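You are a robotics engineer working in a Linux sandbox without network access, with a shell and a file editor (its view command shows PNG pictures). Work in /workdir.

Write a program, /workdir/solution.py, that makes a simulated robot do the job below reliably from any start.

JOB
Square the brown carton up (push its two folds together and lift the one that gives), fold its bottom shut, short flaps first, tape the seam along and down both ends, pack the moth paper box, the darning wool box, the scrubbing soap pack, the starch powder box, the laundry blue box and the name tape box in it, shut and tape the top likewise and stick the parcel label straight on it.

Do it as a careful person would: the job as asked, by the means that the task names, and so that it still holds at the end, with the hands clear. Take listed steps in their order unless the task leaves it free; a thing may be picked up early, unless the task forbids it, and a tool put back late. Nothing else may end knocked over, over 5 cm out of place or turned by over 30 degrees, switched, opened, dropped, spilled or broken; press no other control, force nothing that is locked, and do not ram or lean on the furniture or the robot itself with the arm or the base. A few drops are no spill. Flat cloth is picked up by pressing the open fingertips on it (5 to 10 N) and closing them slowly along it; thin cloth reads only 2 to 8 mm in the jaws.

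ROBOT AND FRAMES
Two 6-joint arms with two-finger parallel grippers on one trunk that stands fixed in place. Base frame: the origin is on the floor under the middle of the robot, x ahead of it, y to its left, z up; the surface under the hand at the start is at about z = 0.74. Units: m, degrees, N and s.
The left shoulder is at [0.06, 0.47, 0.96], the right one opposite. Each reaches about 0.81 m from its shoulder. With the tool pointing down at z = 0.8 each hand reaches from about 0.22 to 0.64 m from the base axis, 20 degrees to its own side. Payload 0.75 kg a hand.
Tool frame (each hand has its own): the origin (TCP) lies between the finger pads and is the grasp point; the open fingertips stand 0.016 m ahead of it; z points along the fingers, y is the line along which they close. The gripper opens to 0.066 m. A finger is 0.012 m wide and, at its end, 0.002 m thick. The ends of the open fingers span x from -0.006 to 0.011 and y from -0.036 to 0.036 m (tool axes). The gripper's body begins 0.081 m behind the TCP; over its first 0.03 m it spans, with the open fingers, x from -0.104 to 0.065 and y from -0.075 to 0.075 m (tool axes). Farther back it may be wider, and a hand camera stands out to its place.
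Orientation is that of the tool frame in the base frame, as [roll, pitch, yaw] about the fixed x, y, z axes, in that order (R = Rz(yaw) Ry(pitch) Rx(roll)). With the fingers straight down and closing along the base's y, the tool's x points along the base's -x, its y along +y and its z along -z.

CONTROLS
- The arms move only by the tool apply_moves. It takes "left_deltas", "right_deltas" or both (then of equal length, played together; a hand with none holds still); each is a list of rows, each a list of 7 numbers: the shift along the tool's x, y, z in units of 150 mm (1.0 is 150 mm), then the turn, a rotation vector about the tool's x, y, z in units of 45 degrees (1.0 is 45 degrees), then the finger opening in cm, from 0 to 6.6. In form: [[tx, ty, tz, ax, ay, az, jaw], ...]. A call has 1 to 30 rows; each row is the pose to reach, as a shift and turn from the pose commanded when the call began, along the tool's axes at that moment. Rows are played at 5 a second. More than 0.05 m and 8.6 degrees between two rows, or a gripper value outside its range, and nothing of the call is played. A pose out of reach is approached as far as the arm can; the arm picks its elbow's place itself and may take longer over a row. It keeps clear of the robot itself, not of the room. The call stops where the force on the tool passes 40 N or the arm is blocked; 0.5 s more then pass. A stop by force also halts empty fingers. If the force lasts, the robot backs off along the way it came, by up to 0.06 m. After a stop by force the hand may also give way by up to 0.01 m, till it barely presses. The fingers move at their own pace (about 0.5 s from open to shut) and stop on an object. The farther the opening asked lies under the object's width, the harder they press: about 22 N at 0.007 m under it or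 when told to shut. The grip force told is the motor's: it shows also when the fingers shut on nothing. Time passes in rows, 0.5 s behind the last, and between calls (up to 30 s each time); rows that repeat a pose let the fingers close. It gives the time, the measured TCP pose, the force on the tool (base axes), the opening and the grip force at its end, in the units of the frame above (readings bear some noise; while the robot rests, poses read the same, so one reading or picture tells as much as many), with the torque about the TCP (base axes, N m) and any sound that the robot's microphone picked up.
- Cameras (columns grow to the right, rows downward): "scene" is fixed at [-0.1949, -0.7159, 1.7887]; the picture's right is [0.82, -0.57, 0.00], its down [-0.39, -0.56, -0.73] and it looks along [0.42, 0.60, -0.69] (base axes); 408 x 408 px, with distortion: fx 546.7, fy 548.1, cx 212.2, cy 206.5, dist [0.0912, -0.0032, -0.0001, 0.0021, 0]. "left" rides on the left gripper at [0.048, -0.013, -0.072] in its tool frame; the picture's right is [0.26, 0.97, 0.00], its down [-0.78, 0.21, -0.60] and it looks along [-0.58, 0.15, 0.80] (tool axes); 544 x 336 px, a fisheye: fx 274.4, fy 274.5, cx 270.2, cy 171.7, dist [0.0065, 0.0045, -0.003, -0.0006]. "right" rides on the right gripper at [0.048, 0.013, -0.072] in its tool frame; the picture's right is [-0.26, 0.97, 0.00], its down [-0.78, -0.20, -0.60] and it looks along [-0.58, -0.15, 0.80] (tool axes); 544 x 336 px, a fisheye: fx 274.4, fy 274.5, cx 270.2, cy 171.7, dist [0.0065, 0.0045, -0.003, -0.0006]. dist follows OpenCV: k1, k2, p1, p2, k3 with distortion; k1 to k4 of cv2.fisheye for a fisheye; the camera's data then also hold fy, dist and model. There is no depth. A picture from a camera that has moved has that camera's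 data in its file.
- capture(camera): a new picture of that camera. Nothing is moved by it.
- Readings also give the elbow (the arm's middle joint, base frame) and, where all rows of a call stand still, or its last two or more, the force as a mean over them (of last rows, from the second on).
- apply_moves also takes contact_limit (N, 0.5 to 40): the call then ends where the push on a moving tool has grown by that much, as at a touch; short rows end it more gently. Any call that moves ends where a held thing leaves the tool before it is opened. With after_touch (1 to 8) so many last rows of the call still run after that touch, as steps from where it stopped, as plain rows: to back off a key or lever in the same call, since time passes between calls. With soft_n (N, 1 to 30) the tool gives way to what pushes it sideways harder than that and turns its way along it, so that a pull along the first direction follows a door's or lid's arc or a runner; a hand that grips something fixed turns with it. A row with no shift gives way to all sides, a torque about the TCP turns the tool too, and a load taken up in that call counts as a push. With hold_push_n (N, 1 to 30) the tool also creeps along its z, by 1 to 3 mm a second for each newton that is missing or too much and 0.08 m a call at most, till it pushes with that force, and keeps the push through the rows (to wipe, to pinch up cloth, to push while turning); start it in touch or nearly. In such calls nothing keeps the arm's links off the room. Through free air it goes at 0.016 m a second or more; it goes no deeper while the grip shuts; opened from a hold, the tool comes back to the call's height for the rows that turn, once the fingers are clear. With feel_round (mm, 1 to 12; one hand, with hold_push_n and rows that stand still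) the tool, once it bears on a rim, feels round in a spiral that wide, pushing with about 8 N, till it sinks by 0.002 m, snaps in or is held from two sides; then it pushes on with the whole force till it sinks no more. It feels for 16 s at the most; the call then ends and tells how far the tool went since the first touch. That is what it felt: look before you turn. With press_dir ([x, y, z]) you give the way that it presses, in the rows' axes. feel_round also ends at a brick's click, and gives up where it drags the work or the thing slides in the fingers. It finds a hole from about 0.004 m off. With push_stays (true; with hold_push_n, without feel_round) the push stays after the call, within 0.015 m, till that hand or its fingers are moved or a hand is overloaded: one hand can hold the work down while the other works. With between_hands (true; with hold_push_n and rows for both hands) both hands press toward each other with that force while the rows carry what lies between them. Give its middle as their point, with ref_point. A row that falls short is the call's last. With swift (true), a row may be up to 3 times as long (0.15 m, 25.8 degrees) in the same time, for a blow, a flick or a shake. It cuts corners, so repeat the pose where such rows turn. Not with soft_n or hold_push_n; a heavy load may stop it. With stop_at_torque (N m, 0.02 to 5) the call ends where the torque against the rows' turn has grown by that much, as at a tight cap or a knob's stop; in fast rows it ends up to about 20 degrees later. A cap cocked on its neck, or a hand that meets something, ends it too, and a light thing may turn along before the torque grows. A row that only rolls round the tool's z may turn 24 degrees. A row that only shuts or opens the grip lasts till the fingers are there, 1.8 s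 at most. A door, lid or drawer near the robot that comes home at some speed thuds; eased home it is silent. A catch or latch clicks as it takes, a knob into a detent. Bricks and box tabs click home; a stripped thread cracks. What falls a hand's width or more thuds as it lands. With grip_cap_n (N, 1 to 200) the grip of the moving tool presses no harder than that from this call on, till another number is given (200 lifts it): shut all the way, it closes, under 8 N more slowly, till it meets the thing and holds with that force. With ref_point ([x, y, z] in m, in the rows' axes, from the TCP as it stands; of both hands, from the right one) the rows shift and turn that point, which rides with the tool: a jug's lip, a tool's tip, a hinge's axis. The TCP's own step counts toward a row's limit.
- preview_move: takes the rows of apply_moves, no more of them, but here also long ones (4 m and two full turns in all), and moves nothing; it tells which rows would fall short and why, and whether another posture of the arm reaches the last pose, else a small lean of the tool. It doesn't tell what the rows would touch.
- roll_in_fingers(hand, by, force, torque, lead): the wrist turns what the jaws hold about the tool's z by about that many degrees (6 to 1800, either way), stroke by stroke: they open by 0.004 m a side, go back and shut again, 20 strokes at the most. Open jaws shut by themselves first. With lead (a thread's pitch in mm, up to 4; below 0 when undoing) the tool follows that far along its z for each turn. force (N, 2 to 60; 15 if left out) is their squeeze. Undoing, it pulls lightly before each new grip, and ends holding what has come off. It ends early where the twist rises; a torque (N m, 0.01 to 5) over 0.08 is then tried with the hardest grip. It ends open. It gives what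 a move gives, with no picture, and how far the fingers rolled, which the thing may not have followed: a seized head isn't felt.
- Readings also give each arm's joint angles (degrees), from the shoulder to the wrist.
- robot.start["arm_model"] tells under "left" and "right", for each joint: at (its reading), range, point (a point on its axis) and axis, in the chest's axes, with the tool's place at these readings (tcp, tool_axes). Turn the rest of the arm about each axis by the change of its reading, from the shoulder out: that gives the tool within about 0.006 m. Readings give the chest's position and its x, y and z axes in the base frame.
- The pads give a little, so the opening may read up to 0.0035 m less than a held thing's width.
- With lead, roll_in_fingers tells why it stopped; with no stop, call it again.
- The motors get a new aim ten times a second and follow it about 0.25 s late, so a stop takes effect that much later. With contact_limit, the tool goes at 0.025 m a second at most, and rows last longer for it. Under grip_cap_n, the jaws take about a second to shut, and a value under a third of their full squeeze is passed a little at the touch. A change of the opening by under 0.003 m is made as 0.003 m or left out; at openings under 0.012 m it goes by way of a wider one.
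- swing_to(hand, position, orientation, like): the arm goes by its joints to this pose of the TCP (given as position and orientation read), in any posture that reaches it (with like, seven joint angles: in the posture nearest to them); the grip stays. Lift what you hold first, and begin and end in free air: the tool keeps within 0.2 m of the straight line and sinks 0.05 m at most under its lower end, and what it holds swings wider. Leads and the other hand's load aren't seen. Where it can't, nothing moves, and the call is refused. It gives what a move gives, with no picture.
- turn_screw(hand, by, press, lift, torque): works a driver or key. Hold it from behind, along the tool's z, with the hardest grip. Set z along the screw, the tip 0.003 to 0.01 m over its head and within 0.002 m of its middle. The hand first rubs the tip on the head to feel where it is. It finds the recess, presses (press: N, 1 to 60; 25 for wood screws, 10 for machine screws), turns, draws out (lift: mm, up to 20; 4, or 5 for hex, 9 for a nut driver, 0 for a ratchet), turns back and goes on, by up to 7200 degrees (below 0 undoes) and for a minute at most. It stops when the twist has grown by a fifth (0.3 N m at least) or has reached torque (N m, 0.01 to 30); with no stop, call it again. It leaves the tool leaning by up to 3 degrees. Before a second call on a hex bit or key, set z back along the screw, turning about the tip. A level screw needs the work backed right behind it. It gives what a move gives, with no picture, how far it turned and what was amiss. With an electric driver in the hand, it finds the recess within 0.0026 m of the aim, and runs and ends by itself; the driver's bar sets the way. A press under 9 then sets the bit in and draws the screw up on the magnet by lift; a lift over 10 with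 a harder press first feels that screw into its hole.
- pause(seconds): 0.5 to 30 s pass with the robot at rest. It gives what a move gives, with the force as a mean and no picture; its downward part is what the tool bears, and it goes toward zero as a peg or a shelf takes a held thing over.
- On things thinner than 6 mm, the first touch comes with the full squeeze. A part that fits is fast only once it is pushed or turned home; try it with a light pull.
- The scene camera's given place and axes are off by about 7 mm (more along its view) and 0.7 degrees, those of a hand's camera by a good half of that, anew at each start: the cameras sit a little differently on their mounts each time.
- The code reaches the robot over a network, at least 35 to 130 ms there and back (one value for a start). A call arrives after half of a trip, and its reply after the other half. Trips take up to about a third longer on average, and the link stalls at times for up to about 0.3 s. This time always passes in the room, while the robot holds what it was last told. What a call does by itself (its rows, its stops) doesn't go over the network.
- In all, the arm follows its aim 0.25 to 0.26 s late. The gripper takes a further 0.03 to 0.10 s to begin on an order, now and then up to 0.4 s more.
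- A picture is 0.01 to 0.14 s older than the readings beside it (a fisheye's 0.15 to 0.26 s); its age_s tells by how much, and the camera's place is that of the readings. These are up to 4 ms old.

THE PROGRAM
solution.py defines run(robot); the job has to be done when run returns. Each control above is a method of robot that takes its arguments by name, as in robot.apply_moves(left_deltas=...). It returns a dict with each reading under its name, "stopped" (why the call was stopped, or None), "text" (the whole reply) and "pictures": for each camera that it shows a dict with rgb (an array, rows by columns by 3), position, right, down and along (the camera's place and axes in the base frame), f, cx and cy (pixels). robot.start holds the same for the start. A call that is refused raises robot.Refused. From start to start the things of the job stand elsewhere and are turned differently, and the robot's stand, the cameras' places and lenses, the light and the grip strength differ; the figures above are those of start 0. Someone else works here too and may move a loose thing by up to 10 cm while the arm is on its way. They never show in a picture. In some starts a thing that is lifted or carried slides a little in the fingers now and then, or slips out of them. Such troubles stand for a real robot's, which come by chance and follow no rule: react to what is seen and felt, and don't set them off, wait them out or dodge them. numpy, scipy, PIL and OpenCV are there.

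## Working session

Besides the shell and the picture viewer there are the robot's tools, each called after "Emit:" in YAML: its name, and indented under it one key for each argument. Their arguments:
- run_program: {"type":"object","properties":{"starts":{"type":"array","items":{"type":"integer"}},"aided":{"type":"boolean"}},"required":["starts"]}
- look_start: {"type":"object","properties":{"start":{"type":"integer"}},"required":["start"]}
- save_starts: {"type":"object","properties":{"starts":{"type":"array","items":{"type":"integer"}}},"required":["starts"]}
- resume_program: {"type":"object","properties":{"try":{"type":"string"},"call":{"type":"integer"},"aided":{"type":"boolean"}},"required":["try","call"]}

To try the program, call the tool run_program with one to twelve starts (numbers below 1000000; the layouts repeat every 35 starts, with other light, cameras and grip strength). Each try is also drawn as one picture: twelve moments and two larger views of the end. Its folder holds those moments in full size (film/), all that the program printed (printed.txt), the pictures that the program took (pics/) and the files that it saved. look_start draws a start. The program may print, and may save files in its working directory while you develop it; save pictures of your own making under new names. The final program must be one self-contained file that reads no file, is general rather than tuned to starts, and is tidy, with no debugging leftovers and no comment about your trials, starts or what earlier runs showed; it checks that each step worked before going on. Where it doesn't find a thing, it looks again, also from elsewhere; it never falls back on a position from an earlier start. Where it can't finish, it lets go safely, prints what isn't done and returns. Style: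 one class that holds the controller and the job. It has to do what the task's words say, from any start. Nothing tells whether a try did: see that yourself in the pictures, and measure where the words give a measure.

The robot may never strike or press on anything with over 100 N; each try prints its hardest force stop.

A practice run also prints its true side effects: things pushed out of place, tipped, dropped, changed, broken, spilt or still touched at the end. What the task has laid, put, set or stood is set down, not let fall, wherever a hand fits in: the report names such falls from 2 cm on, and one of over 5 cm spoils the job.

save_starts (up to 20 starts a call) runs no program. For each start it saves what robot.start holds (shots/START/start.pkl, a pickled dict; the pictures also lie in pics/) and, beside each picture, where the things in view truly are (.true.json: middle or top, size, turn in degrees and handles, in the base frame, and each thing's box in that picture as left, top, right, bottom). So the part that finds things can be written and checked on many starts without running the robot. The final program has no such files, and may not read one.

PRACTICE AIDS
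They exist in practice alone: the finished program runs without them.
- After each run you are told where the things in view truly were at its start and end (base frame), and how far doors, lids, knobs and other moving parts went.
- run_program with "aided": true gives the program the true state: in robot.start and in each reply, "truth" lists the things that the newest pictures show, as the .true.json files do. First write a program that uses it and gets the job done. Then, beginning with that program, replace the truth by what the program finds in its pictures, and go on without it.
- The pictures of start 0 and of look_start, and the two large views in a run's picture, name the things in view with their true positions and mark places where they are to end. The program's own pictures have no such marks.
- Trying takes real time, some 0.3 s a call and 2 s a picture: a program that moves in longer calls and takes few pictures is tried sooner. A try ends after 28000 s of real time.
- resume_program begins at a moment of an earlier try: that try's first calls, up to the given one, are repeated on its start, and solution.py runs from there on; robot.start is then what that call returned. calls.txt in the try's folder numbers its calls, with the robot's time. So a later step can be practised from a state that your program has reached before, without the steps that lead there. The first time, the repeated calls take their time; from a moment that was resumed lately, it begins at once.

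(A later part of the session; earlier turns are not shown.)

```bash
cd /workdir; cat src/35_poses.py src/40_control.py
```

```text
# ---------------------------------------------------------------- the hands' poses at the things
# All are in the frame of the thing: on the table under its middle, x along its length. Those at the carton
# are for the left hand at its -x end; turned by 180 degrees they serve the right hand.

def fold_aims(yaw, left, right, leans=(0, 0), push=ZERO):
    """The shut fingertips at these points of the base frame, at the two folds of the flat carton."""
    return (aim(left, rz(yaw) @ leaning(18 + leans[0]) @ rz(180), TIP_EDGE, 0, 0.85 * push),
            aim(right, rz(yaw + 180) @ leaning(22 + leans[1]) @ rz(180), TIP_EDGE, 0, -push))


def fork_aim(wall, force):
    """The right hand's open fingers astride the right fold; the frame lies at the left fold."""
    lean, jaw = np.interp(wall, (90, 135), (38, 24)), 0.03
    corner = vec(LONG + 2 * CARD * sind(wall) + SHORT * cosd(wall), 0, 2 * CARD + SHORT * sind(wall))
    tips = corner - jaw / 2 * vec(cosd(lean) + 2 * sind(lean) / np.tan(np.radians(max(wall, 90 - lean))), 0, sind(lean))
    push = vec(np.interp(wall, (60, 90), (4, 2)), 0, np.interp(wall, (60, 90), (1.5, 8)))
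    return aim(tips, rz(180) @ leaning(lean) @ rz(-90), TIP, 100 * jaw, -force * push)


def squeeze_aim(hand, attitude, roll, hold, height, gap=0.0, force=0.0):
    """Open fingers on a short wall; `hold` is their place on it in the carton's axes."""
    side = rz(180 * HANDS.index(hand))
    tilt = np.interp(attitude, (INVERTED, LYING, UPRIGHT), (10, 0, 17))
    point = rx(attitude) @ hold + height * UP - side @ X * (LONG / 2 + CARD + gap)
    return aim(point, rx(attitude + roll) @ side @ ry(tilt) @ axes(X, Y), TIP, 4.5, side @ X * force)


def short_flap_aim(hinge, angle, radius=0.06, force=0.0):
    """The shut fingertips on the outside of a short flap."""
    outside = vec(-cosd(angle), 0, sind(angle))
    point = vec(0.0015 - LONG / 2, 0, hinge) + radius * vec(sind(angle), 0, cosd(angle)) + 0.004 * outside
    return aim(point, leaning(np.interp(angle, (120, 150), (20, 3))), TIP, 0, -outside * force)


def holding_aim(hinge, angle, force=0.0):
    """The same beside the seam, with the hand beyond the carton's end, where a long flap can pass it."""
    point = short_flap_aim(hinge, angle, 0.045, force)
    return aim(point.p + point.R @ TIP + 0.035 * Y, leaning(55), TIP, 0, point.push)


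def long_flap_aim(hinge, angle, side, force=0.0, gap=0.0, skew=0.0):
    """The shut fingers on the far long flap, outside it (side 1) or inside (-1).

    Their flank bears on its edge while it is steep, their tips on its face after that. Where it leans
    outward, the hand is skewed to reach round it."""
    along, face = vec(0, -sind(angle), cosd(angle)), side * vec(0, cosd(angle), sind(angle))
    twist = rz(np.interp(angle, (-30, 0), (skew, 0)))
    on_edge = FLAP * along + twist @ (0.02 * (X - UP)) + side * (0.016 + gap) * Y
    on_face = 0.06 * along + 0.003 * face
    point = vec(0, SHORT / 2 - 0.0015, hinge) + on_edge + np.clip((side * angle - 35) / 45, 0, 1) * (on_face - on_edge)
    return aim(point, twist @ leaning(45), TIP, 0, -force * vec(0, 0.6 * face[1], max(face[2], 0.3)))


def couple_aims(azimuth, distance, lever, height):
    """Two fingertips on opposite walls, off their middles; the left one's wall faces `azimuth`."""
    point = rz(azimuth) @ vec(distance, lever, 0)
    return [aim(side * point + height * UP, axes(vec(0, -side, -1), side * X), TIP, 0) for side in (1, -1)]


# Held by its handle, the gun sinks nose down till the handle lies on the camera's housing.
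GUN_GRIP, GUN_DROOP = Aim(vec(-0.05, -0.0175, 0.026), DOWN, 5.0), 41
GUN_IN_TOOL, GUN_SEAT = ry(GUN_DROOP) @ DOWN, vec(-1, 0.011, 0.003)
GUN_ROLLER = vec(0.141, -0.051, 0.026)


def in_fingers(points, seat):
    """Points of the held gun in the tool frame; `seat` is how far it has swung and slid along and across."""
    return (points - GUN_GRIP.p + (seat[1], 0, seat[2])) @ (ry(seat[0]) @ GUN_IN_TOOL).T


def roller_aim(point, slope, seat, push=ZERO):
    """The gun's roller at a point; it travels toward -x, the handle `slope` degrees up from there."""
    nose, flank = vec(cosd(slope), 0, -sind(slope)), vec(sind(slope), 0, cosd(slope))
    return aim(point, np.column_stack([nose, flank, np.cross(nose, flank)]) @ GUN_IN_TOOL.T, in_fingers(GUN_ROLLER, seat), 0, push)


def gun_way_down(pose):
    """The gun's nose is set down first, and its handle is lowered about it."""
    arc = [Aim(GUN_GRIP.p + 0.2 * vec(1 - cosd(angle), 0, sind(angle)), DOWN, 0) for angle in (GUN_DROOP, 30, 20, 10, 0)]
    return placed([raised(arc[0], 0.07), raised(arc[0], 0.02), *arc], *pose)


def gun_way_up(end, along, lean, flip):
    """The way to a grip near the free end of the gun's handle, and on till the gun hangs from it."""
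    R, level = rz(heading(along)) @ ry(-lean) @ DOWN @ rz(flip), unit(along * (1, 1, 0))
    point = np.maximum(end + 0.02 * along + 0.003 * UP, (-1, -1, TABLE + 0.023))
    return [Aim(point + ahead * level + up * UP, R, jaw)
            for ahead, up, jaw in ((0, 0.11, 6), (0, 0.04, 6), (0, 0, 6), (0.05, 0.17, 0), (0.18, 0.33, 0))]


def gun_way_over(flip, pose):
    """The hanging gun's nose is set down, and is dragged a little while the handle is lowered."""
    arc = [Aim(vec(0.19 - 0.325 * cosd(angle), -0.0175, 0.287 * sind(angle) + 0.026 * cosd(angle)), ry(-30) @ DOWN @ rz(flip), 0)
           for angle in (82, 70, 55, 40, 25, 12, 0)]
    return placed([raised(arc[0], 0.05), *arc], *pose)


def item_grip(block, lean, offset=0.0, flip=0):
    """Fingers across an item, `offset` along it and leaning toward its -x end, or the other way round."""
    depth = min(0.02, block.top - TABLE - 0.009)
    point = aim(vec(offset, 0, block.top - TABLE - depth), ry(-lean) @ DOWN, TIP)
    return Aim(rz(flip) @ point.p, rz(flip) @ point.R, min(6.6, 100 * block.size[1] + 2.2))


def rake_way(block, hand, face, lean, hook, pull):
    """The shut fingertips hook behind one face of an item, or else press on its top, and pull it."""
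    out, top = rz(block.yaw + face) @ X, vec(*block.centre[:2], block.top)
    behind = hook * (block.size[face % 180 > 0] / 2 + 0.008 + 0.009 * np.tan(np.radians(lean + 13)))
    bearing = rz(heading(top - SHOULDER[hand]))
    return [aim(top + along * out + up * UP, bearing @ leaning(lean - less) @ rz(180), TIP, 0) for along, up, less in (
        (0, 0.08, 0), (behind, 0.02, 0), (behind, -0.009 * hook, 0),
        (behind - 0.008 - pull, -0.009 * hook, 200 * pull), (behind - pull, 0.07, 200 * pull))]


def label_way_off(skew, pitch, roll):
    """Fingers above and below the label's free end, at its middle or, skewed, at a corner, and the way off the feeder."""
    pinch = aim(vec(-0.045, -0.0006 * skew, FEEDER_TOP), rz(skew) @ ry(pitch) @ axes(X, roll * UP), TIP, 2.4 / cosd(pitch - 20))
    return [pinch._replace(p=pinch.p + by) for by in (-0.035 * rz(skew) @ X, ZERO, vec(-0.03, 0, 0.01), vec(-0.03, 0, 0.08))]


def label_way_down(skew, roll):
    """The label's hanging end meets the carton's top first, and the rest is lowered about it."""
    R = ry(22 + abs(skew) / 5) @ rz(skew) @ axes(X, roll * UP)
    return [aim(vec(0.057 - 0.102 * cosd(angle), -0.0006 * skew, SHUT_HEIGHT + 0.102 * sind(angle) + up), R, TIP, 0)
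            for angle, up in ((36, 0.04), (36, 0.005), (30, 0), (20, 0), (10, 0), (4, 0))]


# The items' places in the carton, in the order of the job: how far from its right end, across it, and above its floor.
# They leave the left end free, so that the short flap there can be bent far down.
SLOTS = dict(zip(ITEMS, ((0, -0.04, 0), (0, 0.04, 0), (0, 0.043, 0.03), (0, -0.043, 0.024), (0.088, 0.04, 0), (0.09, -0.04, 0))))


def packing_grip(hand, name, block, flip):
    """The grip that keeps a hand clear of the carton's ends and of the items in it."""
    if SLOTS[name][0] and hand == "right":
        grip = item_grip(block, 2, 0, flip)
        return grip._replace(R=grip.R @ rz(180))
    return item_grip(block, *((8, 0) if SLOTS[name][0] else (24, -0.02) if hand == "left" else (2, 0.028)), flip)


def way_in(grip, pose):
    """The way to a grip, from where the hand's camera sees the thing."""
    back = 0.02 * grip.R[:, 0] - 0.09 * grip.R[:, 2]
    return placed([grip._replace(p=grip.p + (*back[:2], 0.09)), raised(grip, 0.035), grip], *pose)


class Packer:
    """The controller of both arms and the steps of the job."""

    def __init__(self, robot):
        self.robot = robot
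        self.now = robot.start
        self.arm = {hand: SimpleNamespace(jaw=6.6, load=None, held=NOTHING, thing=None, put_back=None, fault=np.zeros(12))
                    for hand in HANDS}
        self.blocks = {"table": Block(vec(0.6, 0), 0, (3, 3), TABLE + 0.08),
                       "stand": Block(vec(-0.2, 0), 0, (0.74, 1.4), TABLE + 0.09),
                       "board": Block(vec(0.85, 0), 0, (0.4, 1.0), BOARD_TOP)}
        self.carton = SimpleNamespace(pose=None, attitude=LYING, wall=2.0, flaps=np.zeros((2, 4)), seen=np.zeros((2, 4)))
        self.free = self.bench = self.gun_home = self.gun_place = None
        self.cameras, self.heard, self.stranded = {}, [], set()
        for hand in HANDS:
            self.rest(hand)
            if hand in self.now.get("pictures", {}):
                view = view_of(hand, self.reading(hand), self.now["pictures"][hand])
                self.cameras[hand] = view.eye, view.mount

    # ------------------------------------------------------------ motion

    def call(self, name, **arguments):
        reply = getattr(self.robot, name)(**arguments)
        if "left_position" in reply:
            self.now = reply
        self.heard += re.findall(r"heard: (.*)", reply["text"])
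        return reply

    def reading(self, hand):
        """The joint angles as they read; the tool's pose tells them more finely."""
        q = np.delete(vec(*self.now[hand + "_joint angles"]), 2)
        R = Rotation.from_euler("xyz", self.now[hand + "_orientation"], degrees=True).as_matrix()
        return nearest(hand, q, vec(*self.now[hand + "_position"]), R) if abs(q[4]) > 8 else q

    def joints(self, hand):
        return self.reading(hand) + self.arm[hand].fault[:6]

    def pose(self, hand):
        return forward(hand, self.joints(hand))

    def point(self, hand, offset):
        p, R = self.pose(hand)
        return p + R @ np.asarray(offset, float)

    def width(self, hand):
        return self.now[hand + "_width"]

    def rest(self, hand):
        """Take the place where the arm has come to rest as its goal."""
        arm = self.arm[hand]
        arm.p, arm.R = self.pose(hand)
        arm.q, arm.push, arm.way, arm.trim = self.joints(hand), ZERO, np.zeros(6), np.zeros(6)
        arm.command = self.lead(hand, arm.q, arm.way, arm.push)

    def lead(self, hand, q, way, push):
        """The pose to command so that the soft joints come to rest at q and press with `push`."""
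        arm = self.arm[hand]
        give = sag(hand, q)
        if arm.load is not None:
            give = give + yielding(hand, q, -UP * arm.load[0], arm.load[1])
        friction, pressing = JOINT_FRICTION + FRICTION_PER_SAG * np.abs(give), yielding(hand, q, push)
        if push.any():  # an arm that lags farther behind its command counts as blocked
            pressing *= min(1, 0.05 / np.linalg.norm(forward(hand, q + pressing)[0] - forward(hand, q)[0]))
        return forward(hand, q - arm.fault[:6] - give + way * friction + pressing + arm.trim)

    def play(self, tracks, **options):
        """Play rows of (joint angles, opening, push) for one or both hands; tells why they were stopped."""
        commands, origins = {hand: [] for hand in tracks}, []
        for index, rows in enumerate(zip(*tracks.values())):
            last = {hand: (commands[hand] or [self.arm[hand].command])[-1] for hand in tracks}
            goal = {}
            for hand, (q, jaw, push) in zip(tracks, rows):
                arm = self.arm[hand]
                arm.way = np.clip(arm.way + np.clip(2 * (q - arm.q) / 0.3, -2, 2), -1, 1)
                arm.q, arm.jaw, arm.push = q, jaw, push
                goal[hand] = self.lead(hand, q, arm.way, push)
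            spin = {hand: rotvec(last[hand][1].T @ goal[hand][1]) for hand in tracks}
            count = max(1 + int(max(np.linalg.norm(goal[hand][0] - last[hand][0]) / 0.049,
                                    np.linalg.norm(spin[hand]) / 8.4)) for hand in tracks)
            origins += [index] * count
            for hand in tracks:
                p, R = last[hand][:2]
                commands[hand] += [(p + t * (goal[hand][0] - p), R @ from_rotvec(t * spin[hand]), self.arm[hand].jaw)
                                   for t in np.arange(1, count + 1) / count]
        for first in range(0, len(origins), 30):
            rows = {}
            for hand in tracks:
                arm, part = self.arm[hand], commands[hand][first:first + 30]
                p, R = arm.command
                rows[hand + "_deltas"] = [[*map(float, R.T @ (there - p) / 0.15),
                                           *map(float, rotvec(R.T @ turned) / 45), float(jaw)]
                                          for there, turned, jaw in part]
                arm.command = part[-1][:2]
                arm.p, arm.R = forward(hand, arm.q)
            reply = self.call("apply_moves", **rows, **options)
            stopped = reply["stopped"] or next((note for note in ("out of reach", "now the measured") if note in reply["text"]), None)
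            if stopped:
                done = origins[first + int(re.search(r"row (\d+)", reply["text"] + " row 1")[1]) - 1]
                return self.resume({hand: track[max(done, 1):] for hand, track in tracks.items()}, stopped, options)
        return None

    def check_hold(self, hand):
        if self.arm[hand].thing and self.width(hand) < 0.012:
            raise Failed(f"the {self.arm[hand].thing} slipped out")

    def resume(self, tracks, stopped, options):
        """A stop halts both arms. The rest of the rows is played if empty fingers only lost touch with a thing."""
        halted = tracks if stopped == "out of reach" else HANDS
        goals = {hand: (arm.q, arm.jaw, arm.push) for hand, arm in self.arm.items() if hand in halted and hand not in tracks}
        for hand in halted:
            self.rest(hand)
            self.check_hold(hand)
        for hand, goal in goals.items():
            if goal[2].any():
                self.play({hand: [goal]})
        if "held thing" in stopped and not any(len(arm.held) for arm in self.arm.values()):
            return self.play(tracks, **options)
        if "passed its limit" in stopped:
            raise Failed("a hand ran into something")
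        return stopped

    def move(self, left=None, right=None, step=0.03, swivel=5.5, **options):
        """Move one or both hands in straight lines through a waypoint each, or through lists of equal length."""
        paths = {hand: [path] if isinstance(path, Aim) else path
                 for hand, path in zip(HANDS, (left, right)) if path is not None}
        tracks = {hand: [] for hand in paths}
        last = {hand: Aim(arm.p, arm.R, arm.jaw, arm.push) for hand, arm in self.arm.items() if hand in paths}
        for aims in zip(*paths.values()):
            goal = {hand: Aim(*(old if new is None else new for old, new in zip(last[hand], target)))
                    for hand, target in zip(paths, aims)}
            spin = {hand: rotvec(last[hand].R.T @ goal[hand].R) for hand in paths}
            count = max(1, *(int(np.ceil(max(np.linalg.norm(goal[hand].p - last[hand].p) / step,
                                             np.linalg.norm(spin[hand]) / swivel,
                                             np.linalg.norm(goal[hand].push - last[hand].push) / 3) - 1e-6))
                             for hand in paths))
            for hand, track in tracks.items():
                a, b = last[hand], goal[hand]
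                for t in np.arange(1, count + 1) / count:
                    q = nearest(hand, track[-1][0] if track else self.arm[hand].q,
                                a.p + t * (b.p - a.p), a.R @ from_rotvec(t * spin[hand]))
                    track.append((q, b.jaw, a.push + t * (b.push - a.push)))
            last = goal
        return self.play(tracks, **options)

    def go(self, hand, path, **options):
        return self.move(**{hand: path}, **options)

    def shift(self, hand, by, jaw=None, push=None, **options):
        return self.go(hand, Aim(self.arm[hand].p + by, None, jaw, push), **options)

    def room(self, hand, q):
        """How far an arm and what it holds stay from the other arm, from its own shoulder and from each block."""
        arm, other = self.arm[hand], self.arm[OTHER[hand]]
        points, others = body(hand, q, arm.jaw, arm.held), body(OTHER[hand], other.q, other.jaw, other.held)
        return np.append(cdist(points, others).min() - 0.04, clearances(hand, points, self.blocks.values()))

    def route(self, hand, goal):
        """What a way through free air lacks in room, and its corners in joint angles."""
        arm, ways = self.arm[hand], []

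        def bent(q, like):
            return vec(*q[:4], arm.fault[4] + np.copysign(20.5, like[4]), q[5])

        starts = [arm.q] if abs(arm.q[4]) > 12 else [bent(arm.q, goal), bent(arm.q, -goal)]
        start = max(starts, key=lambda q: min(0.03, *self.room(hand, q)))
        for lifts in itertools.product((0, 12, 25, 40), repeat=2):
            first, last = (q - vec(0, np.clip(q[1] + 95, 0, lift), 0, 0, 0, 0) for q, lift in zip((start, goal), lifts))
            if start[4] * goal[4] > 0:
                ways.append([start, first, last, goal])
            for station in (first[:3], last[:3], READY):
                before, after = (np.concatenate([station, q[3:]]) for q in (start, goal))
                if start[4] * goal[4] > 0:
                    ways.append([start, first, before, after, last, goal])
                    continue
                for q in (before, after):  # the wrist is stretched in a step of its own
                    ways.append([start, first, before, bent(q, start), bent(q, goal), after, last, goal])
        wanted = np.minimum(0.03, np.minimum(self.room(hand, start), self.room(hand, goal)) - 0.004)
        best = np.inf, None
        for way in sorted(ways, key=lambda way: sweep(np.diff(way, axis=0)).sum()):
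            lack = 0
            for q in (q for a, b in zip(way, way[1:]) for q in np.linspace(a, b, 2 + int(sweep(b - a) / 4))[1:]):
                lack = max(lack, (wanted - self.room(hand, q)).max())
                if lack >= best[0]:
                    break
            best = min(best, (lack, [arm.q, *way]), key=lambda pair: pair[0])
            if lack <= 0:
                break
        return best

    def travel(self, left=None, right=None):
        """Go through free air to given joint angles or to the start of a path. An idle hand makes way."""
        for hand, target in zip(HANDS, (left, right)):
            if target is None:
                continue
            arm, other = self.arm[hand], self.arm[OTHER[hand]]
            if not isinstance(target, np.ndarray):
                arm.jaw = arm.jaw if target[0].jaw is None else target[0].jaw
                easy, target = posture(hand, target)
                if easy < -0.7:
                    raise Failed(f"the {hand} hand does not reach")
            idle = not other.push.any() and not len(other.held) and (hand == "left" or left is None)
            lack, way = self.route(hand, target)
            if idle and target is not ASIDE and (lack > 0.01 or self.room(hand, target)[0] < 0.03):
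                self.withdraw(OTHER[hand])
                way = self.route(hand, target)[1]
            stopped = self.follow(hand, way)
            for _ in range(2):
                if stopped == "out of reach":
                    stopped = self.follow(hand, self.route(hand, target)[1])
            if stopped:
                raise Failed(f"the {hand} arm was held up on its way: {stopped}")

    def follow(self, hand, way):
        """Go straight from corner to corner in joint angles; no row falls where the wrist is stretched."""
        arm, track = self.arm[hand], []
        for a, b in zip(way, way[1:]):
            poses = [forward(hand, q) for q in np.linspace(a, b, 13)]
            pace = max(max(np.linalg.norm(end[0] - begin[0]) / 0.044, np.linalg.norm(rotvec(begin[1].T @ end[1])) / 7.5)
                       for begin, end in zip(poses, poses[1:]))
            count = int(np.ceil(max(12 * pace, np.abs(b - a).max() / 8) - 1e-6))
            track += list(np.linspace(a, b, 1 + (5 if a[4] * b[4] < 0 else count)))[1:]
        arm.trim = np.zeros(6)
        stopped = self.play({hand: [(q, arm.jaw, ZERO) for q in track + [way[-1]] * 2]})
        arm.command = self.lead(hand, self.joints(hand), arm.way, ZERO)
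        return stopped

    def withdraw(self, hand):
        if sweep(self.arm[hand].q - ASIDE) > 5:
            self.travel(**{hand: ASIDE})

    def settle(self, *hands, tolerance=0.0012, tries=2):
        """Take out what the joints lack of their goal."""
        for _ in range(tries):
            tracks = {}
            for hand in hands:
                arm = self.arm[hand]
                if np.linalg.norm(arm.p - self.pose(hand)[0]) > tolerance:
                    lack = arm.q - self.joints(hand)
                    lack[np.abs(lack) < 0.08] = 0
                    arm.way = np.clip(arm.way + SLACK * np.sign(lack), -1, 1)
                    arm.trim = np.clip(arm.trim + 0.8 * lack, -3, 3)
                    tracks[hand] = [(arm.q, arm.jaw, arm.push)] * 2
            if not tracks:
                return
            self.play(tracks)

    def grip(self, hand, jaw, rows=4, **options):
        return self.go(hand, [Aim(jaw=jaw)] * rows, **options)

    def touch(self, hand, by, limit=5):
        """Move until the tool meets something; tells whether it did."""
        return bool(self.shift(hand, by, step=0.004, contact_limit=limit))
```

```bash
cd /workdir; cat src/60_job.py src/62_square.py
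```

```text
    # ------------------------------------------------------------ taking and putting down

    def obstacles(self, *ignored):
        return [block for name, block in self.blocks.items() if name not in ignored]

    def attempt(self, step, *arguments):
        """Do a step; after a mishap clear the hands. Tells whether it worked."""
        try:
            step(*arguments)
            return True
        except Failed as trouble:
            print(f"Mishap: {trouble}.")
            if step != self.let_go:
                self.insist(self.let_go)
            return False

    def insist(self, step, *arguments, tries=5):
        if not any(self.attempt(step, *arguments) for _ in range(tries - 1)):
            step(*arguments)

    def let_go(self):
        """Stop pressing, lift the hands and put back what they hold; what they have lost is looked for below them."""
        for hand, arm in self.arm.items():
            self.rest(hand)
            if arm.thing and self.width(hand) < 0.012:
                self.blocks[arm.thing] = self.blocks[arm.thing]._replace(centre=vec(*arm.p[:2], TABLE))
            if not arm.thing or self.width(hand) < 0.012:
                self.hold(hand)
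        for hand, arm in self.arm.items():
            if arm.p[2] < TABLE + 0.25:
                self.shift(hand, 0.08 * UP - 0.03 * arm.R[:, 2] * (1, 1, 0), step=0.015)
        for arm in self.arm.values():
            if arm.thing:
                arm.put_back()

    def hold(self, hand, thing=None, points=NOTHING, put_back=None, load=None):
        """Note what a hand holds: its points in the tool frame, how to put it back, and its weight with its middle."""
        vars(self.arm[hand]).update(thing=thing, held=points, put_back=put_back, load=load)

    def confirm(self, name, hand):
        """Measure a thing from where the hand is; it has to be about where it was planned for."""
        before = self.blocks[name]
        if not self.accept(name, recognise([self.capture(hand)], name, before)):
            self.seek(name)
        block = self.blocks[name]
        if np.linalg.norm(block.centre - before.centre) > 0.025 or abs(wrap(block.yaw - before.yaw)) > 12 or block.size != before.size:
            raise Failed(f"the {name} has moved")
        return block

    def take(self, name, hand, grip, width, force):
        self.withdraw(OTHER[hand])
        self.travel(**{hand: [point._replace(jaw=6.6) for point in way_in(grip, self.blocks[name].pose)]})
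        _, above, there = way_in(grip, self.confirm(name, hand).pose)
        self.go(hand, above)
        self.settle(hand)
        if self.go(hand, there, step=0.005, contact_limit=12):
            raise Failed(f"the fingers met something beside the {name}")
        self.settle(hand)
        self.grip(hand, 0, 8, grip_cap_n=force)
        if abs(self.width(hand) - width) > 0.006:
            self.grip(hand, grip.jaw)
            raise Failed(f"the {name} was not gripped")

    def release(self, hand, jaw):
        self.hold(hand)
        self.grip(hand, jaw)

    def lower(self, hand, point):
        """Set down what a hand holds, at this waypoint or where it meets something before it."""
        self.go(hand, point._replace(jaw=None), step=0.005, contact_limit=7)

    def take_item(self, name, hand, grip):
        self.take(name, hand, grip, self.blocks[name].size[1], 10)
        block = self.blocks[name]
        corners = resting(cuboid((*block.size, block.top - TABLE)))
        self.hold(hand, name, (corners - grip.p) @ grip.R, partial(self.put_item, name, hand, grip, block))
        self.shift(hand, 0.1 * UP, step=0.02)
        self.check_hold(hand)

    def put_item(self, name, hand, grip, block):
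        high, _, there = path = way_in(grip._replace(jaw=0), block.pose)
        self.travel(**{hand: path})
        self.go(hand, [path[1], raised(there, 0.012)])
        self.check_hold(hand)
        self.settle(hand)
        self.lower(hand, raised(there, -0.002))
        self.release(hand, grip.jaw)
        self.blocks[name] = block
        self.go(hand, [raised(there, 0.035, grip.jaw), raised(high, 0, grip.jaw)])

    def take_gun(self):
        """Lift the gun with a light grip, in which it sinks into its seat, and then hold it fast."""
        self.take(GUN, "right", GUN_GRIP, HANDLE_SIZE[1] + 0.001, 14)
        outline = vec((0.2, 0, 0), (0.2, -0.04, 0), (0.1, 0.07, 0), (0.1, -0.045, 0), (-0.1, 0, 0)) @ GUN_IN_TOOL.T
        self.hold("right", GUN, outline, self.put_gun, (3.5, 0.085 * GUN_IN_TOOL[:, 0]))
        if not self.shift("right", 0.05 * UP, step=0.006):
            self.shift("right", 0.12 * UP, step=0.012)
        self.shift("right", 0.04 * UP, step=0.012, grip_cap_n=200)
        self.check_hold("right")

    def put_gun(self):
        path = gun_way_down(self.gun_place.pose)
        self.travel(right=path)
        self.go("right", path[1])
        self.check_hold("right")
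        self.settle("right")
        self.go("right", path[2:], step=0.01)
        self.release("right", GUN_GRIP.jaw)
        self.blocks[GUN] = self.gun_place
        self.shift("right", 0.12 * UP)

    def carry_gun(self):
        self.take_gun()
        self.put_gun()

    def right_gun(self, end, along, over):
        """Lift the fallen gun by the end of its handle till it hangs, and lay it down on this or its other side."""
        blocks = self.obstacles(GUN)
        easy, lean, flip = max((merit("right", gun_way_up(end, along, lean, flip)[:3], blocks) - abs(lean) / 100, lean, flip)
                               for lean in range(-45, 46, 15) for flip in (0, 180))
        if easy < -0.9:
            raise Failed("the tape gun is out of reach")
        up, down = gun_way_up(end, along, lean, flip), partial(gun_way_over, flip + 180 * over)
        place = self.plan_gun_place(down)
        self.withdraw("left")
        self.travel(right=up[:3])
        self.go("right", up[1])
        self.settle("right")
        self.go("right", up[2], step=0.005, contact_limit=10)
        self.grip("right", 0, 8, grip_cap_n=200)
        if not 0.014 < self.width("right") < 0.04:
            self.grip("right", 6)
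            raise Failed("the handle of the tape gun was not gripped")
        self.hold("right", GUN, cuboid((0.08, 0.12, 0.18), 0.19 * UP), partial(self.lay_gun, down(place.pose), place), (3.5, 0.1 * UP))
        self.go("right", up[3:], step=0.012)
        self.arm["right"].put_back()

    def lay_gun(self, path, place):
        """Lay the hanging gun down; if it comes down on its edge, it is rolled so that it tips over."""
        self.travel(right=path)
        self.go("right", path[1:-1], step=0.012)
        self.check_hold("right")
        rolled = [turn(rz(place.yaw) @ X, roll * (self.width("right") > 0.026)) @ path[-1].R for roll in (35, -35)]
        R = max(rolled, key=lambda R: ease("right", self.arm["right"].q, [path[-2], path[-2]._replace(R=R)]))
        self.go("right", Aim(R=R))
        self.lower("right", path[-1]._replace(R=R))
        self.release("right", 6)
        self.blocks[GUN] = place
        self.shift("right", -0.1 * R[:, 2], step=0.015)

    def stow_gun(self):
        """Bring the gun to its place, wherever and however it lies."""
        for _ in range(9):
            handle = self.seek_gun()
            gun, place = self.blocks[GUN], self.gun_place
            if handle:
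                self.attempt(self.right_gun, *handle, True)
            elif np.linalg.norm(gun.centre - place.centre) < 0.028 and abs(wrap(gun.yaw - place.yaw)) < 14:
                return
            elif merit("right", way_in(GUN_GRIP, gun.pose), self.obstacles(GUN)) > -0.5:
                self.attempt(self.carry_gun)
            else:
                end = set_down([GUN_SHAPE[0][:4].mean(axis=0)], *gun.pose)[0]
                self.attempt(self.right_gun, end, rz(gun.yaw) @ X, False)
        raise Failed("the tape gun does not stay in its place")

    # ------------------------------------------------------------ making room

    def in_the_way(self, block):
        """Whether a block stands where the carton or the hands at it will pass, or before an item that is hard to reach."""
        carton, bench = self.carton, self.bench
        places = [Block(bench, bench[2], (0.36, 0.34), TABLE), Block(bench, bench[2], (0.54, 0.12), TABLE)]
        if carton.attitude == LYING and carton.wall < 45:
            middle, yaw = vec(*carton.pose[:2], 0), self.squaring_yaw()
            if yaw != carton.pose[2]:
                places += [Block(middle, between, (0.5, 0.29), TABLE) for between in np.linspace(carton.pose[2], yaw, 4)]
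            squared = vec(*(middle - 0.02 * rz(yaw)[:, 0])[:2], yaw)
            hands = np.interp(block.top - TABLE, (0.038, 0.058), (0.52, 0.65)), 0.09
            places += [Block(middle - 0.025 * rz(yaw)[:, 1] + slid, yaw, hands, TABLE) for slid in (ZERO, self.squaring_slide(yaw))]
            places += [Block(pose, pose[2], (0.29, 0.3), TABLE) for pose in np.linspace(squared, bench, 5)]
        for far in (self.blocks[name] for name in self.stranded if self.blocks[name].size != block.size):
            inward = unit((SHOULDER["left"] - far.centre) * (1, 1, 0))
            places.append(Block(far.centre + 0.09 * inward, heading(inward), (0.18, 0.12), TABLE))
        return any(block.gap(place) < 0 for place in places)

    def elbow_room(self, block, ignored):
        """How far a block stands from all things; 0 if it is not on the free table."""
        points = block.footprint()
        if on_map(self.free, points).mean() < 0.9:
            return 0
        return min(other.distances(points).min() for other in self.obstacles("table", ignored))

    def packing_choice(self, name, block):
        """The merit, hand and grip with which an item is best taken to be packed."""
        blocks = self.obstacles(name, "carton") + [Block(self.bench, self.bench[2], (0.27, 0.29), TABLE + 0.19)]
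        grips = [(hand, packing_grip(hand, name, block, flip)) for hand in HANDS for flip in (0, 180)]
        return max(((merit(hand, way_in(grip, block.pose), blocks), hand, grip) for hand, grip in grips),
                   key=lambda option: option[0])

    def plan_move(self, name):
        """A hand, a grip and a place for an item from which it is easy to pack; None if there are none."""
        block, blocks = self.blocks[name], self.obstacles(name)
        grips = [(merit(hand, way_in(grip, block.pose), blocks) - abs(lean) / 200 + 5 * offset, hand, grip)
                 for hand in HANDS for lean in range(-48, 65, 8) for offset in (0, -0.022) for flip in (0, 180)
                 for grip in [item_grip(block, lean, offset, flip)]]
        grips = [option[1:] for option in sorted(grips, key=lambda option: -option[0])[:4] if option[0] > 0]
        places = [vec(x, y, TABLE) for x in np.arange(0.3, 0.67, 0.03) for y in np.arange(-0.66, 0.7, 0.03)]
        places.sort(key=lambda place: np.linalg.norm(place - vec(0.45, np.copysign(0.42, place[1]), TABLE)) + (place[1] < 0))
        for margin, (hand, grip), place in itertools.product((0.05, 0.03), grips, places):
            for turned in (0, -30, 30, -60, 60, 90, -90) if np.linalg.norm(place - SHOULDER[hand]) < 0.7 else ():
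                there = block._replace(centre=place, yaw=heading(place - SHOULDER[hand]) + turned - heading(-grip.R[:, 0]))
                if (self.elbow_room(there, name) > margin and not self.in_the_way(there)
                        and merit(hand, way_in(grip, there.pose), blocks) > 0.7 and self.packing_choice(name, there)[0] > 0.8):
                    return hand, grip, there
        return None

    def plan_rake(self, name):
        """A hand and how it pulls an item toward its shoulder; None if there is no way to."""
        block, blocks = self.blocks[name], self.obstacles(name)
        for hook, pull, hand, face in itertools.product((1, 0), (0.09, 0.06, 0.035), HANDS, (0, 90, 180, 270)):
            out, away = rz(block.yaw + face) @ X, (block.centre - SHOULDER[hand]) * (1, 1, 0)
            lane = [block._replace(centre=block.centre - share * pull * out) for share in (0.5, 1)]
            if (out @ unit(away) > 0.5 and np.linalg.norm(away - pull * out) > 0.52
                    and all(part.gap(other) > 0 for part in lane for other in self.obstacles(name, "table"))):
                for lean in range(20, 51, 6) if hook else (40, 46):
                    if merit(hand, rake_way(block, hand, face, lean, hook, pull), blocks) > 0.2:
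                        return hand, face, lean, hook, pull
        return None

    def rake(self, name, hand, *how):
        self.withdraw(OTHER[hand])
        self.look(hand, self.blocks[name].centre, 0.32)
        block = self.confirm(name, hand)
        path = rake_way(block, hand, *how)
        self.travel(**{hand: path})
        self.go(hand, path[1])
        self.settle(hand)
        on_top = self.go(hand, path[2], step=0.005, contact_limit=8) or not how[2]
        self.go(hand, Aim(push=-7 * UP * bool(on_top)))
        self.go(hand, Aim(self.arm[hand].p + path[3].p - path[2].p, path[3].R), step=0.006)
        self.go(hand, path[4]._replace(push=ZERO))
        self.blocks[name] = block._replace(centre=block.centre - how[3] * rz(block.yaw + how[0]) @ X)
        self.seek(name)

    def ready(self, name):
        block = self.blocks[name]
        return not self.in_the_way(block) and self.packing_choice(name, block)[0] > 0.4

    def improve(self, name):
        """Move an item to a better place, or pull it nearer; tells whether there was a way to."""
        plan = self.plan_move(name)
        if plan:
            self.take_item(name, *plan[:2])
            self.put_item(name, *plan)
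            return True
        plan = self.plan_rake(name)
        if plan:
            self.rake(name, *plan)
        return bool(plan)

    def plan_gun_place(self, way_down=gun_way_down):
        """A place that this way down leads to: near the gun's home, but away from other things and the table's edges."""
        home, blocks = self.gun_home, self.obstacles(GUN)
        inland = 0.005 * cv2.distanceTransform(np.uint8(hulls(self.free)), cv2.DIST_L2, 3)
        options = []
        for x, y, yaw in (home.pose, *itertools.product(np.arange(0.3, 0.72, 0.03), np.arange(-0.75, 0, 0.03), range(-135, 136, 15))):
            there = home._replace(centre=vec(x, y, TABLE), yaw=yaw)
            gap = self.elbow_room(there, GUN)
            if gap > 0.008:
                options.append((np.linalg.norm(there.centre - home.centre) + abs(yaw - home.yaw) / 600 - 10 * min(0.03, gap)
                                - 4 * min(0.18, on_map(inland, there.centre[None])[0]), there))
        for _, there in sorted(options, key=lambda option: option[0]):
            if (way_down is not gun_way_down or not self.in_the_way(there)) and all(
                    merit("right", way(there.pose), blocks) > 0.5 for way in {gun_way_down, way_down}):
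                return there
        raise Failed("there is no room for the tape gun")

    def make_room(self):
        """Move aside what is in the carton's way, and bring near what could not be packed from where it is."""
        if self.in_the_way(self.gun_place):
            self.gun_place = self.plan_gun_place()
        if self.in_the_way(self.blocks[GUN]):
            self.stow_gun()
        for _ in range(18):
            names = sorted((name for name in ITEMS if name in self.blocks and not self.ready(name)),
                           key=lambda name: np.linalg.norm(self.blocks[name].centre - SHOULDER["left"]))
            self.stranded &= set(names)
            if not any(map(self.improve, names)):
                far = {name for name in names if self.packing_choice(name, self.blocks[name])[0] < 0}
                if far <= self.stranded:
                    return
                self.stranded |= far

    # ------------------------------------------------------------ squaring and turning the carton

    def at_carton(self, path, hand="left"):
        x, y, yaw = self.carton.pose
        return placed(path, x, y, yaw + 180 * HANDS.index(hand))

    def squaring_yaw(self):
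        """The direction in which the flat carton has to lie for both hands to reach its folds."""
        yaw = self.carton.pose[2]
        return yaw if -110 < yaw < -68 else np.clip(yaw, -98, -80)

    def twist_flat(self):
        """Turn the flat carton where it lies, by pushing its folds at opposite corners."""
        (x, y, start), goal = self.carton.pose, self.squaring_yaw()
        heights = np.full(2, TABLE)

        def stage(yaw, gap, up):
            reach = rz(yaw) @ vec(-(LONG + SHORT) / 2 - gap, np.copysign(0.1, start - goal), 0)
            return fold_aims(yaw, vec(x, y, heights[0] + up) + reach, vec(x, y, heights[1] + up) - reach, (-10, -10))

        self.travel(*pair([stage(start, 0.015, 0.1), stage(start, 0.015, 0), stage(goal, 0, 0)]))
        self.move(*stage(start, 0.015, 0.02))
        self.settle(*HANDS)
        for index, hand in enumerate(HANDS):
            self.touch(hand, -0.035 * UP)
            heights[index] = self.point(hand, TIP_EDGE)[2]
        self.move(*stage(start, 0.015, 0.003))
        self.settle(*HANDS)
        self.move(*pair(stage(yaw, 0, 0.003) for yaw in np.linspace(start, goal, 6)), step=0.006)
        self.move(*pair([stage(goal, 0.012, 0.01), stage(goal, 0.012, 0.1)]))
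        self.expect(pose=vec(x, y, goal))

    def left_fold(self):
        x, y, yaw = self.carton.pose
        return vec(x, y, TABLE) - (LONG + SHORT * cosd(self.carton.wall)) / 2 * rz(yaw)[:, 0]

    def squaring_slide(self, yaw):
        """How the carton is slid toward the work place while it is first raised."""
        along = rz(yaw)[:, 0]
        slide = vec(*(self.bench - self.carton.pose)[:2], 0) + SHORT * cosd(self.carton.wall) / 2 * along
        return slide + max(0, 0.08 - slide @ along) * along

    def plant(self):
        """Set the left fingertips on the table below them; gives their place."""
        self.settle(*HANDS)
        self.touch("left", -0.035 * UP)
        place = self.point("left", TIP_EDGE)
        self.go("left", Aim(push=-3 * UP))
        return place

    def span(self):
        return np.linalg.norm(self.point("left", TIP_EDGE) - self.point("right", TIP_EDGE))

    def prise(self, height):
        """Push the folds of the flat carton together and lift the right one, so that it stays a little open."""
        start, yaw = self.carton.wall, self.carton.pose[2]
        along, far, _ = rz(yaw).T
        fold, fingers = self.left_fold() - 0.03 * far, partial(fold_aims, yaw)

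        def rise(angle):
            return SHORT * (along * cosd(angle) + UP * sind(angle))

        left, right = fold - 0.008 * along, fold + (LONG + 0.01) * along + rise(start - 2)
        self.travel(*pair(fingers(left + up * UP, right + up * UP) for up in (0.1, 0.02)))
        self.move(*fingers(left + 0.02 * UP, right + 0.025 * UP))
        left = self.plant()
        if start < 6:
            self.touch("right", -0.05 * UP)
            right[2] = self.point("right", TIP_EDGE)[2] + height
            self.shift("right", 0.008 * UP)
        self.go("right", [fingers(left, right - k * along)[1] for k in (0, 0.005)], step=0.004)
        self.settle("right")
        self.go("right", fingers(left, right - 0.022 * along, push=3 * along)[1], step=0.004)
        right[:2] = self.point("right", TIP_EDGE)[:2]
        stopped = self.move(Aim(push=13 * along - 3 * UP), fingers(left, right, push=(22 if start < 12 else 5) * along)[1])
        span, slide = self.span(), ZERO

        def stage(angle, force, leans=(0, 0), share=0.0, up=0.006):
            tip, offset = right - 0.005 * along + rise(max(angle, start)) - rise(start), share * slide
            return fingers(left + up * UP + offset, tip + offset, leans, force * unit(tip - left))

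        def swing(*stages):
            return self.move(*pair(stage(*values) for values in stages), step=0.008, swivel=3)

        for leans in ((0, 0), (-10, -10), (8, -10), (8, 8), (-10, 8), (0, 0)) if start < 12 else ():
            stopped = stopped or swing((start + 12, 22, leans, 0, 0.005))
            if span - self.span() > 0.002:
                break
        stopped = stopped or swing((24, 12), (35, 7, (0, 0), 0, 0.008))
        held = not stopped and all(np.linalg.norm(arm.p - self.pose(hand)[0]) < 0.015 for hand, arm in self.arm.items())
        if held and (start > 12 or span - self.span() > 0.008):
            slide = self.squaring_slide(yaw)
            swing((55, 4, (8, -8), 0.5, 0.012), (72, 3, (18, -12), 1, 0.012), (88, 3, (25, -12), 1, 0.012))
            self.call("pause", seconds=2)
            swing((70, 2, (18, -12), 1, 0.012), (50, 2, (8, -8), 1, 0.01), (32, 1, (0, -4), 1, 0.008))
            self.expect(pose=self.carton.pose + (*(slide - 0.01 * along)[:2], 0), wall=max(start, 22))
            swing((self.carton.wall - 8, 0, (0, 0), 1))
        self.move(*([Aim(self.arm[hand].p + SIDE[hand] * 0.015 * along + up * UP, push=ZERO) for up in (0.005, 0.12)] for hand in HANDS))

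    def overbend(self, seconds):
        """Raise the right fold till the carton leans to the left, and hold it there so that the creases set."""
        start, yaw = self.carton.wall, self.carton.pose[2]
        along, fold = rz(yaw)[:, 0], self.left_fold()

        def fork(angles, force=1.0):
            return placed([fork_aim(angle, force) for angle in angles], *fold[:2], yaw)

        stop = fold_aims(yaw, fold - 0.01 * along, ZERO, (27, 0))[0]
        first = fork([start], 0)[0]
        beside = first._replace(p=first.p + 0.045 * along + 0.003 * UP)
        self.travel([raised(stop, 0.1), stop], [raised(beside, 0.08), beside, *fork([93, 137])])
        self.move(raised(stop, 0.02), beside)
        fold = self.plant()
        if self.go("right", fork(np.linspace(start, 93, 8)), step=0.008):
            raise Failed("the carton does not give")
        self.go("left", [Aim(self.arm["left"].p - back * along + up * UP, push=ZERO) for back, up in ((0.03, 0.02), (0.12, 0.16))])
        if self.now["right_wrist_force"][2] < 3:
            raise Failed("the carton slid away")
        self.go("right", fork(np.linspace(93, 137, 8)), step=0.01)
        self.call("pause", seconds=seconds)
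        self.go("right", fork(range(130, 89, -8), 0.2), step=0.012)
        self.shift("right", 0.03 * along + 0.06 * UP, 5.0, ZERO)
        self.expect(pose=vec(*(fold + (LONG / 2 + CARD) * along)[:2], yaw), wall=90)

    def square(self):
        heights, seconds = itertools.cycle((0.002, 0.004, 0.0, 0.006, 0.001, 0.003)), 6
        for _ in range(9):
            self.see_carton(walls=(2, 20, 45, 70, 90))
            if self.carton.wall > 84:
                return
            if self.carton.wall > 12 and self.left_fold()[1] < self.bench[1] + LONG / 2 + 0.04:
                self.overbend(seconds)
                seconds = min(30, 2 * seconds)
                continue
            self.make_room()
            if self.carton.wall < 6 and self.squaring_yaw() != self.carton.pose[2]:
                self.twist_flat()
            else:
                self.prise(next(heights))
        raise Failed("the carton does not stay square")

    def handle(self, attitude, roll, hold):
        """Squeeze the carton between the hands, turn it to an attitude and set it down at the work place."""
        carton = self.carton
        start, first = carton.pose.copy(), carton.attitude
        start[2] = self.bench[2] + wrap(start[2] - self.bench[2], 180)

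        def stage(share, up=0.0, gap=0.0, force=0.0):
            now = first + share * (attitude - first)
            height = up - carton_plates(now, 90, carton.flaps)[..., 2].min()
            return [placed(squeeze_aim(hand, now, roll, hold, height, gap, force), *(start + share * (self.bench - start)))
                    for hand in HANDS]

        lift = 0.015 if attitude != first else 0.005
        carrying = [stage(share, lift, 0, 13) for share in np.linspace(0, 1, 10)]
        self.travel(*pair([stage(0, 0.08, 0.04), stage(0, 0, 0.02), *carrying]))
        self.move(*stage(0, 0, 0.02))
        self.settle(*HANDS)
        self.move(*pair([stage(0), stage(0, force=13)]), step=0.008)
        self.move(*pair(carrying), step=0.015)
        self.move(*stage(1, force=13), step=0.005)
        self.move(*pair([stage(1), stage(1, 0, 0.03)]), step=0.01)
        self.move(*stage(1, 0.1, 0.05))
        self.expect(pose=self.bench.copy(), attitude=attitude, wall=90)

    def centre_carton(self):
        """See the carton, and bring it back to the work place if it has strayed; gives the views."""
        for _ in range(4):
            views = self.see_carton()
            off, attitude = self.carton.pose - self.bench, self.carton.attitude
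            if np.linalg.norm(off[:2]) < 0.025 and off[0] < 0.018 and abs(wrap(off[2], 180)) < 8:
                return views
            if abs(wrap(off[2], 180)) > 45:
                self.swivel(LONG, 0.06, wrap(self.carton.pose[2], 180))
            else:
                self.handle(attitude, *((90, ZERO) if attitude == INVERTED else (-90, 0.028 * Y)))
        raise Failed("the carton does not stay at the work place")

    def turn_to(self, goal):
        """Tip the carton over, in quarter turns about its length, till it has this attitude."""
        possible = ()
        for _ in range(7):
            self.see_carton((55,), possible)
            now = self.carton.attitude
            if now == goal:
                return
            if goal == INVERTED and self.carton.wall < 84:
                self.square()
            possible = now, now + np.clip(goal - now, -90, 90)
            self.attempt(self.handle, possible[1], *((-90, vec(0, 0.03, 0.05)) if possible[1] == UPRIGHT else (90, 0.05 * UP)))
        raise Failed("the carton does not turn over")

    def swivel(self, span, lever, start):
        """Turn the carton where it stands, between two fingertips on walls `span` apart, till these face the hands."""
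        def stage(azimuth, gap=0.0, up=0.0):
            distance = span / 2 + 0.0055 + gap + 0.008 * cosd(azimuth)
            return placed(couple_aims(azimuth, distance, lever, self.rim() - 0.03 + up), *self.carton.pose[:2], 0)

        path = [stage(start, 0.02, 0.06), stage(start, 0.02), *map(stage, np.linspace(start, 92, 10)),
                stage(92, 0.02), stage(92, 0.03, 0.06)]
        self.travel(*pair(path))
        self.move(*path[1])
        self.settle(*HANDS)
        self.move(*pair(path[2:-2]), step=0.012)
        self.move(*pair(path[-2:]))
        self.expect(pose=vec(*self.carton.pose[:2], self.bench[2] if span == LONG else 0))

    def spin(self):
        """Turn the carton end for end."""
        self.swivel(SHORT, 0.09, wrap(self.carton.pose[2] + 90, 180))
        self.swivel(LONG, 0.06, 0)
```

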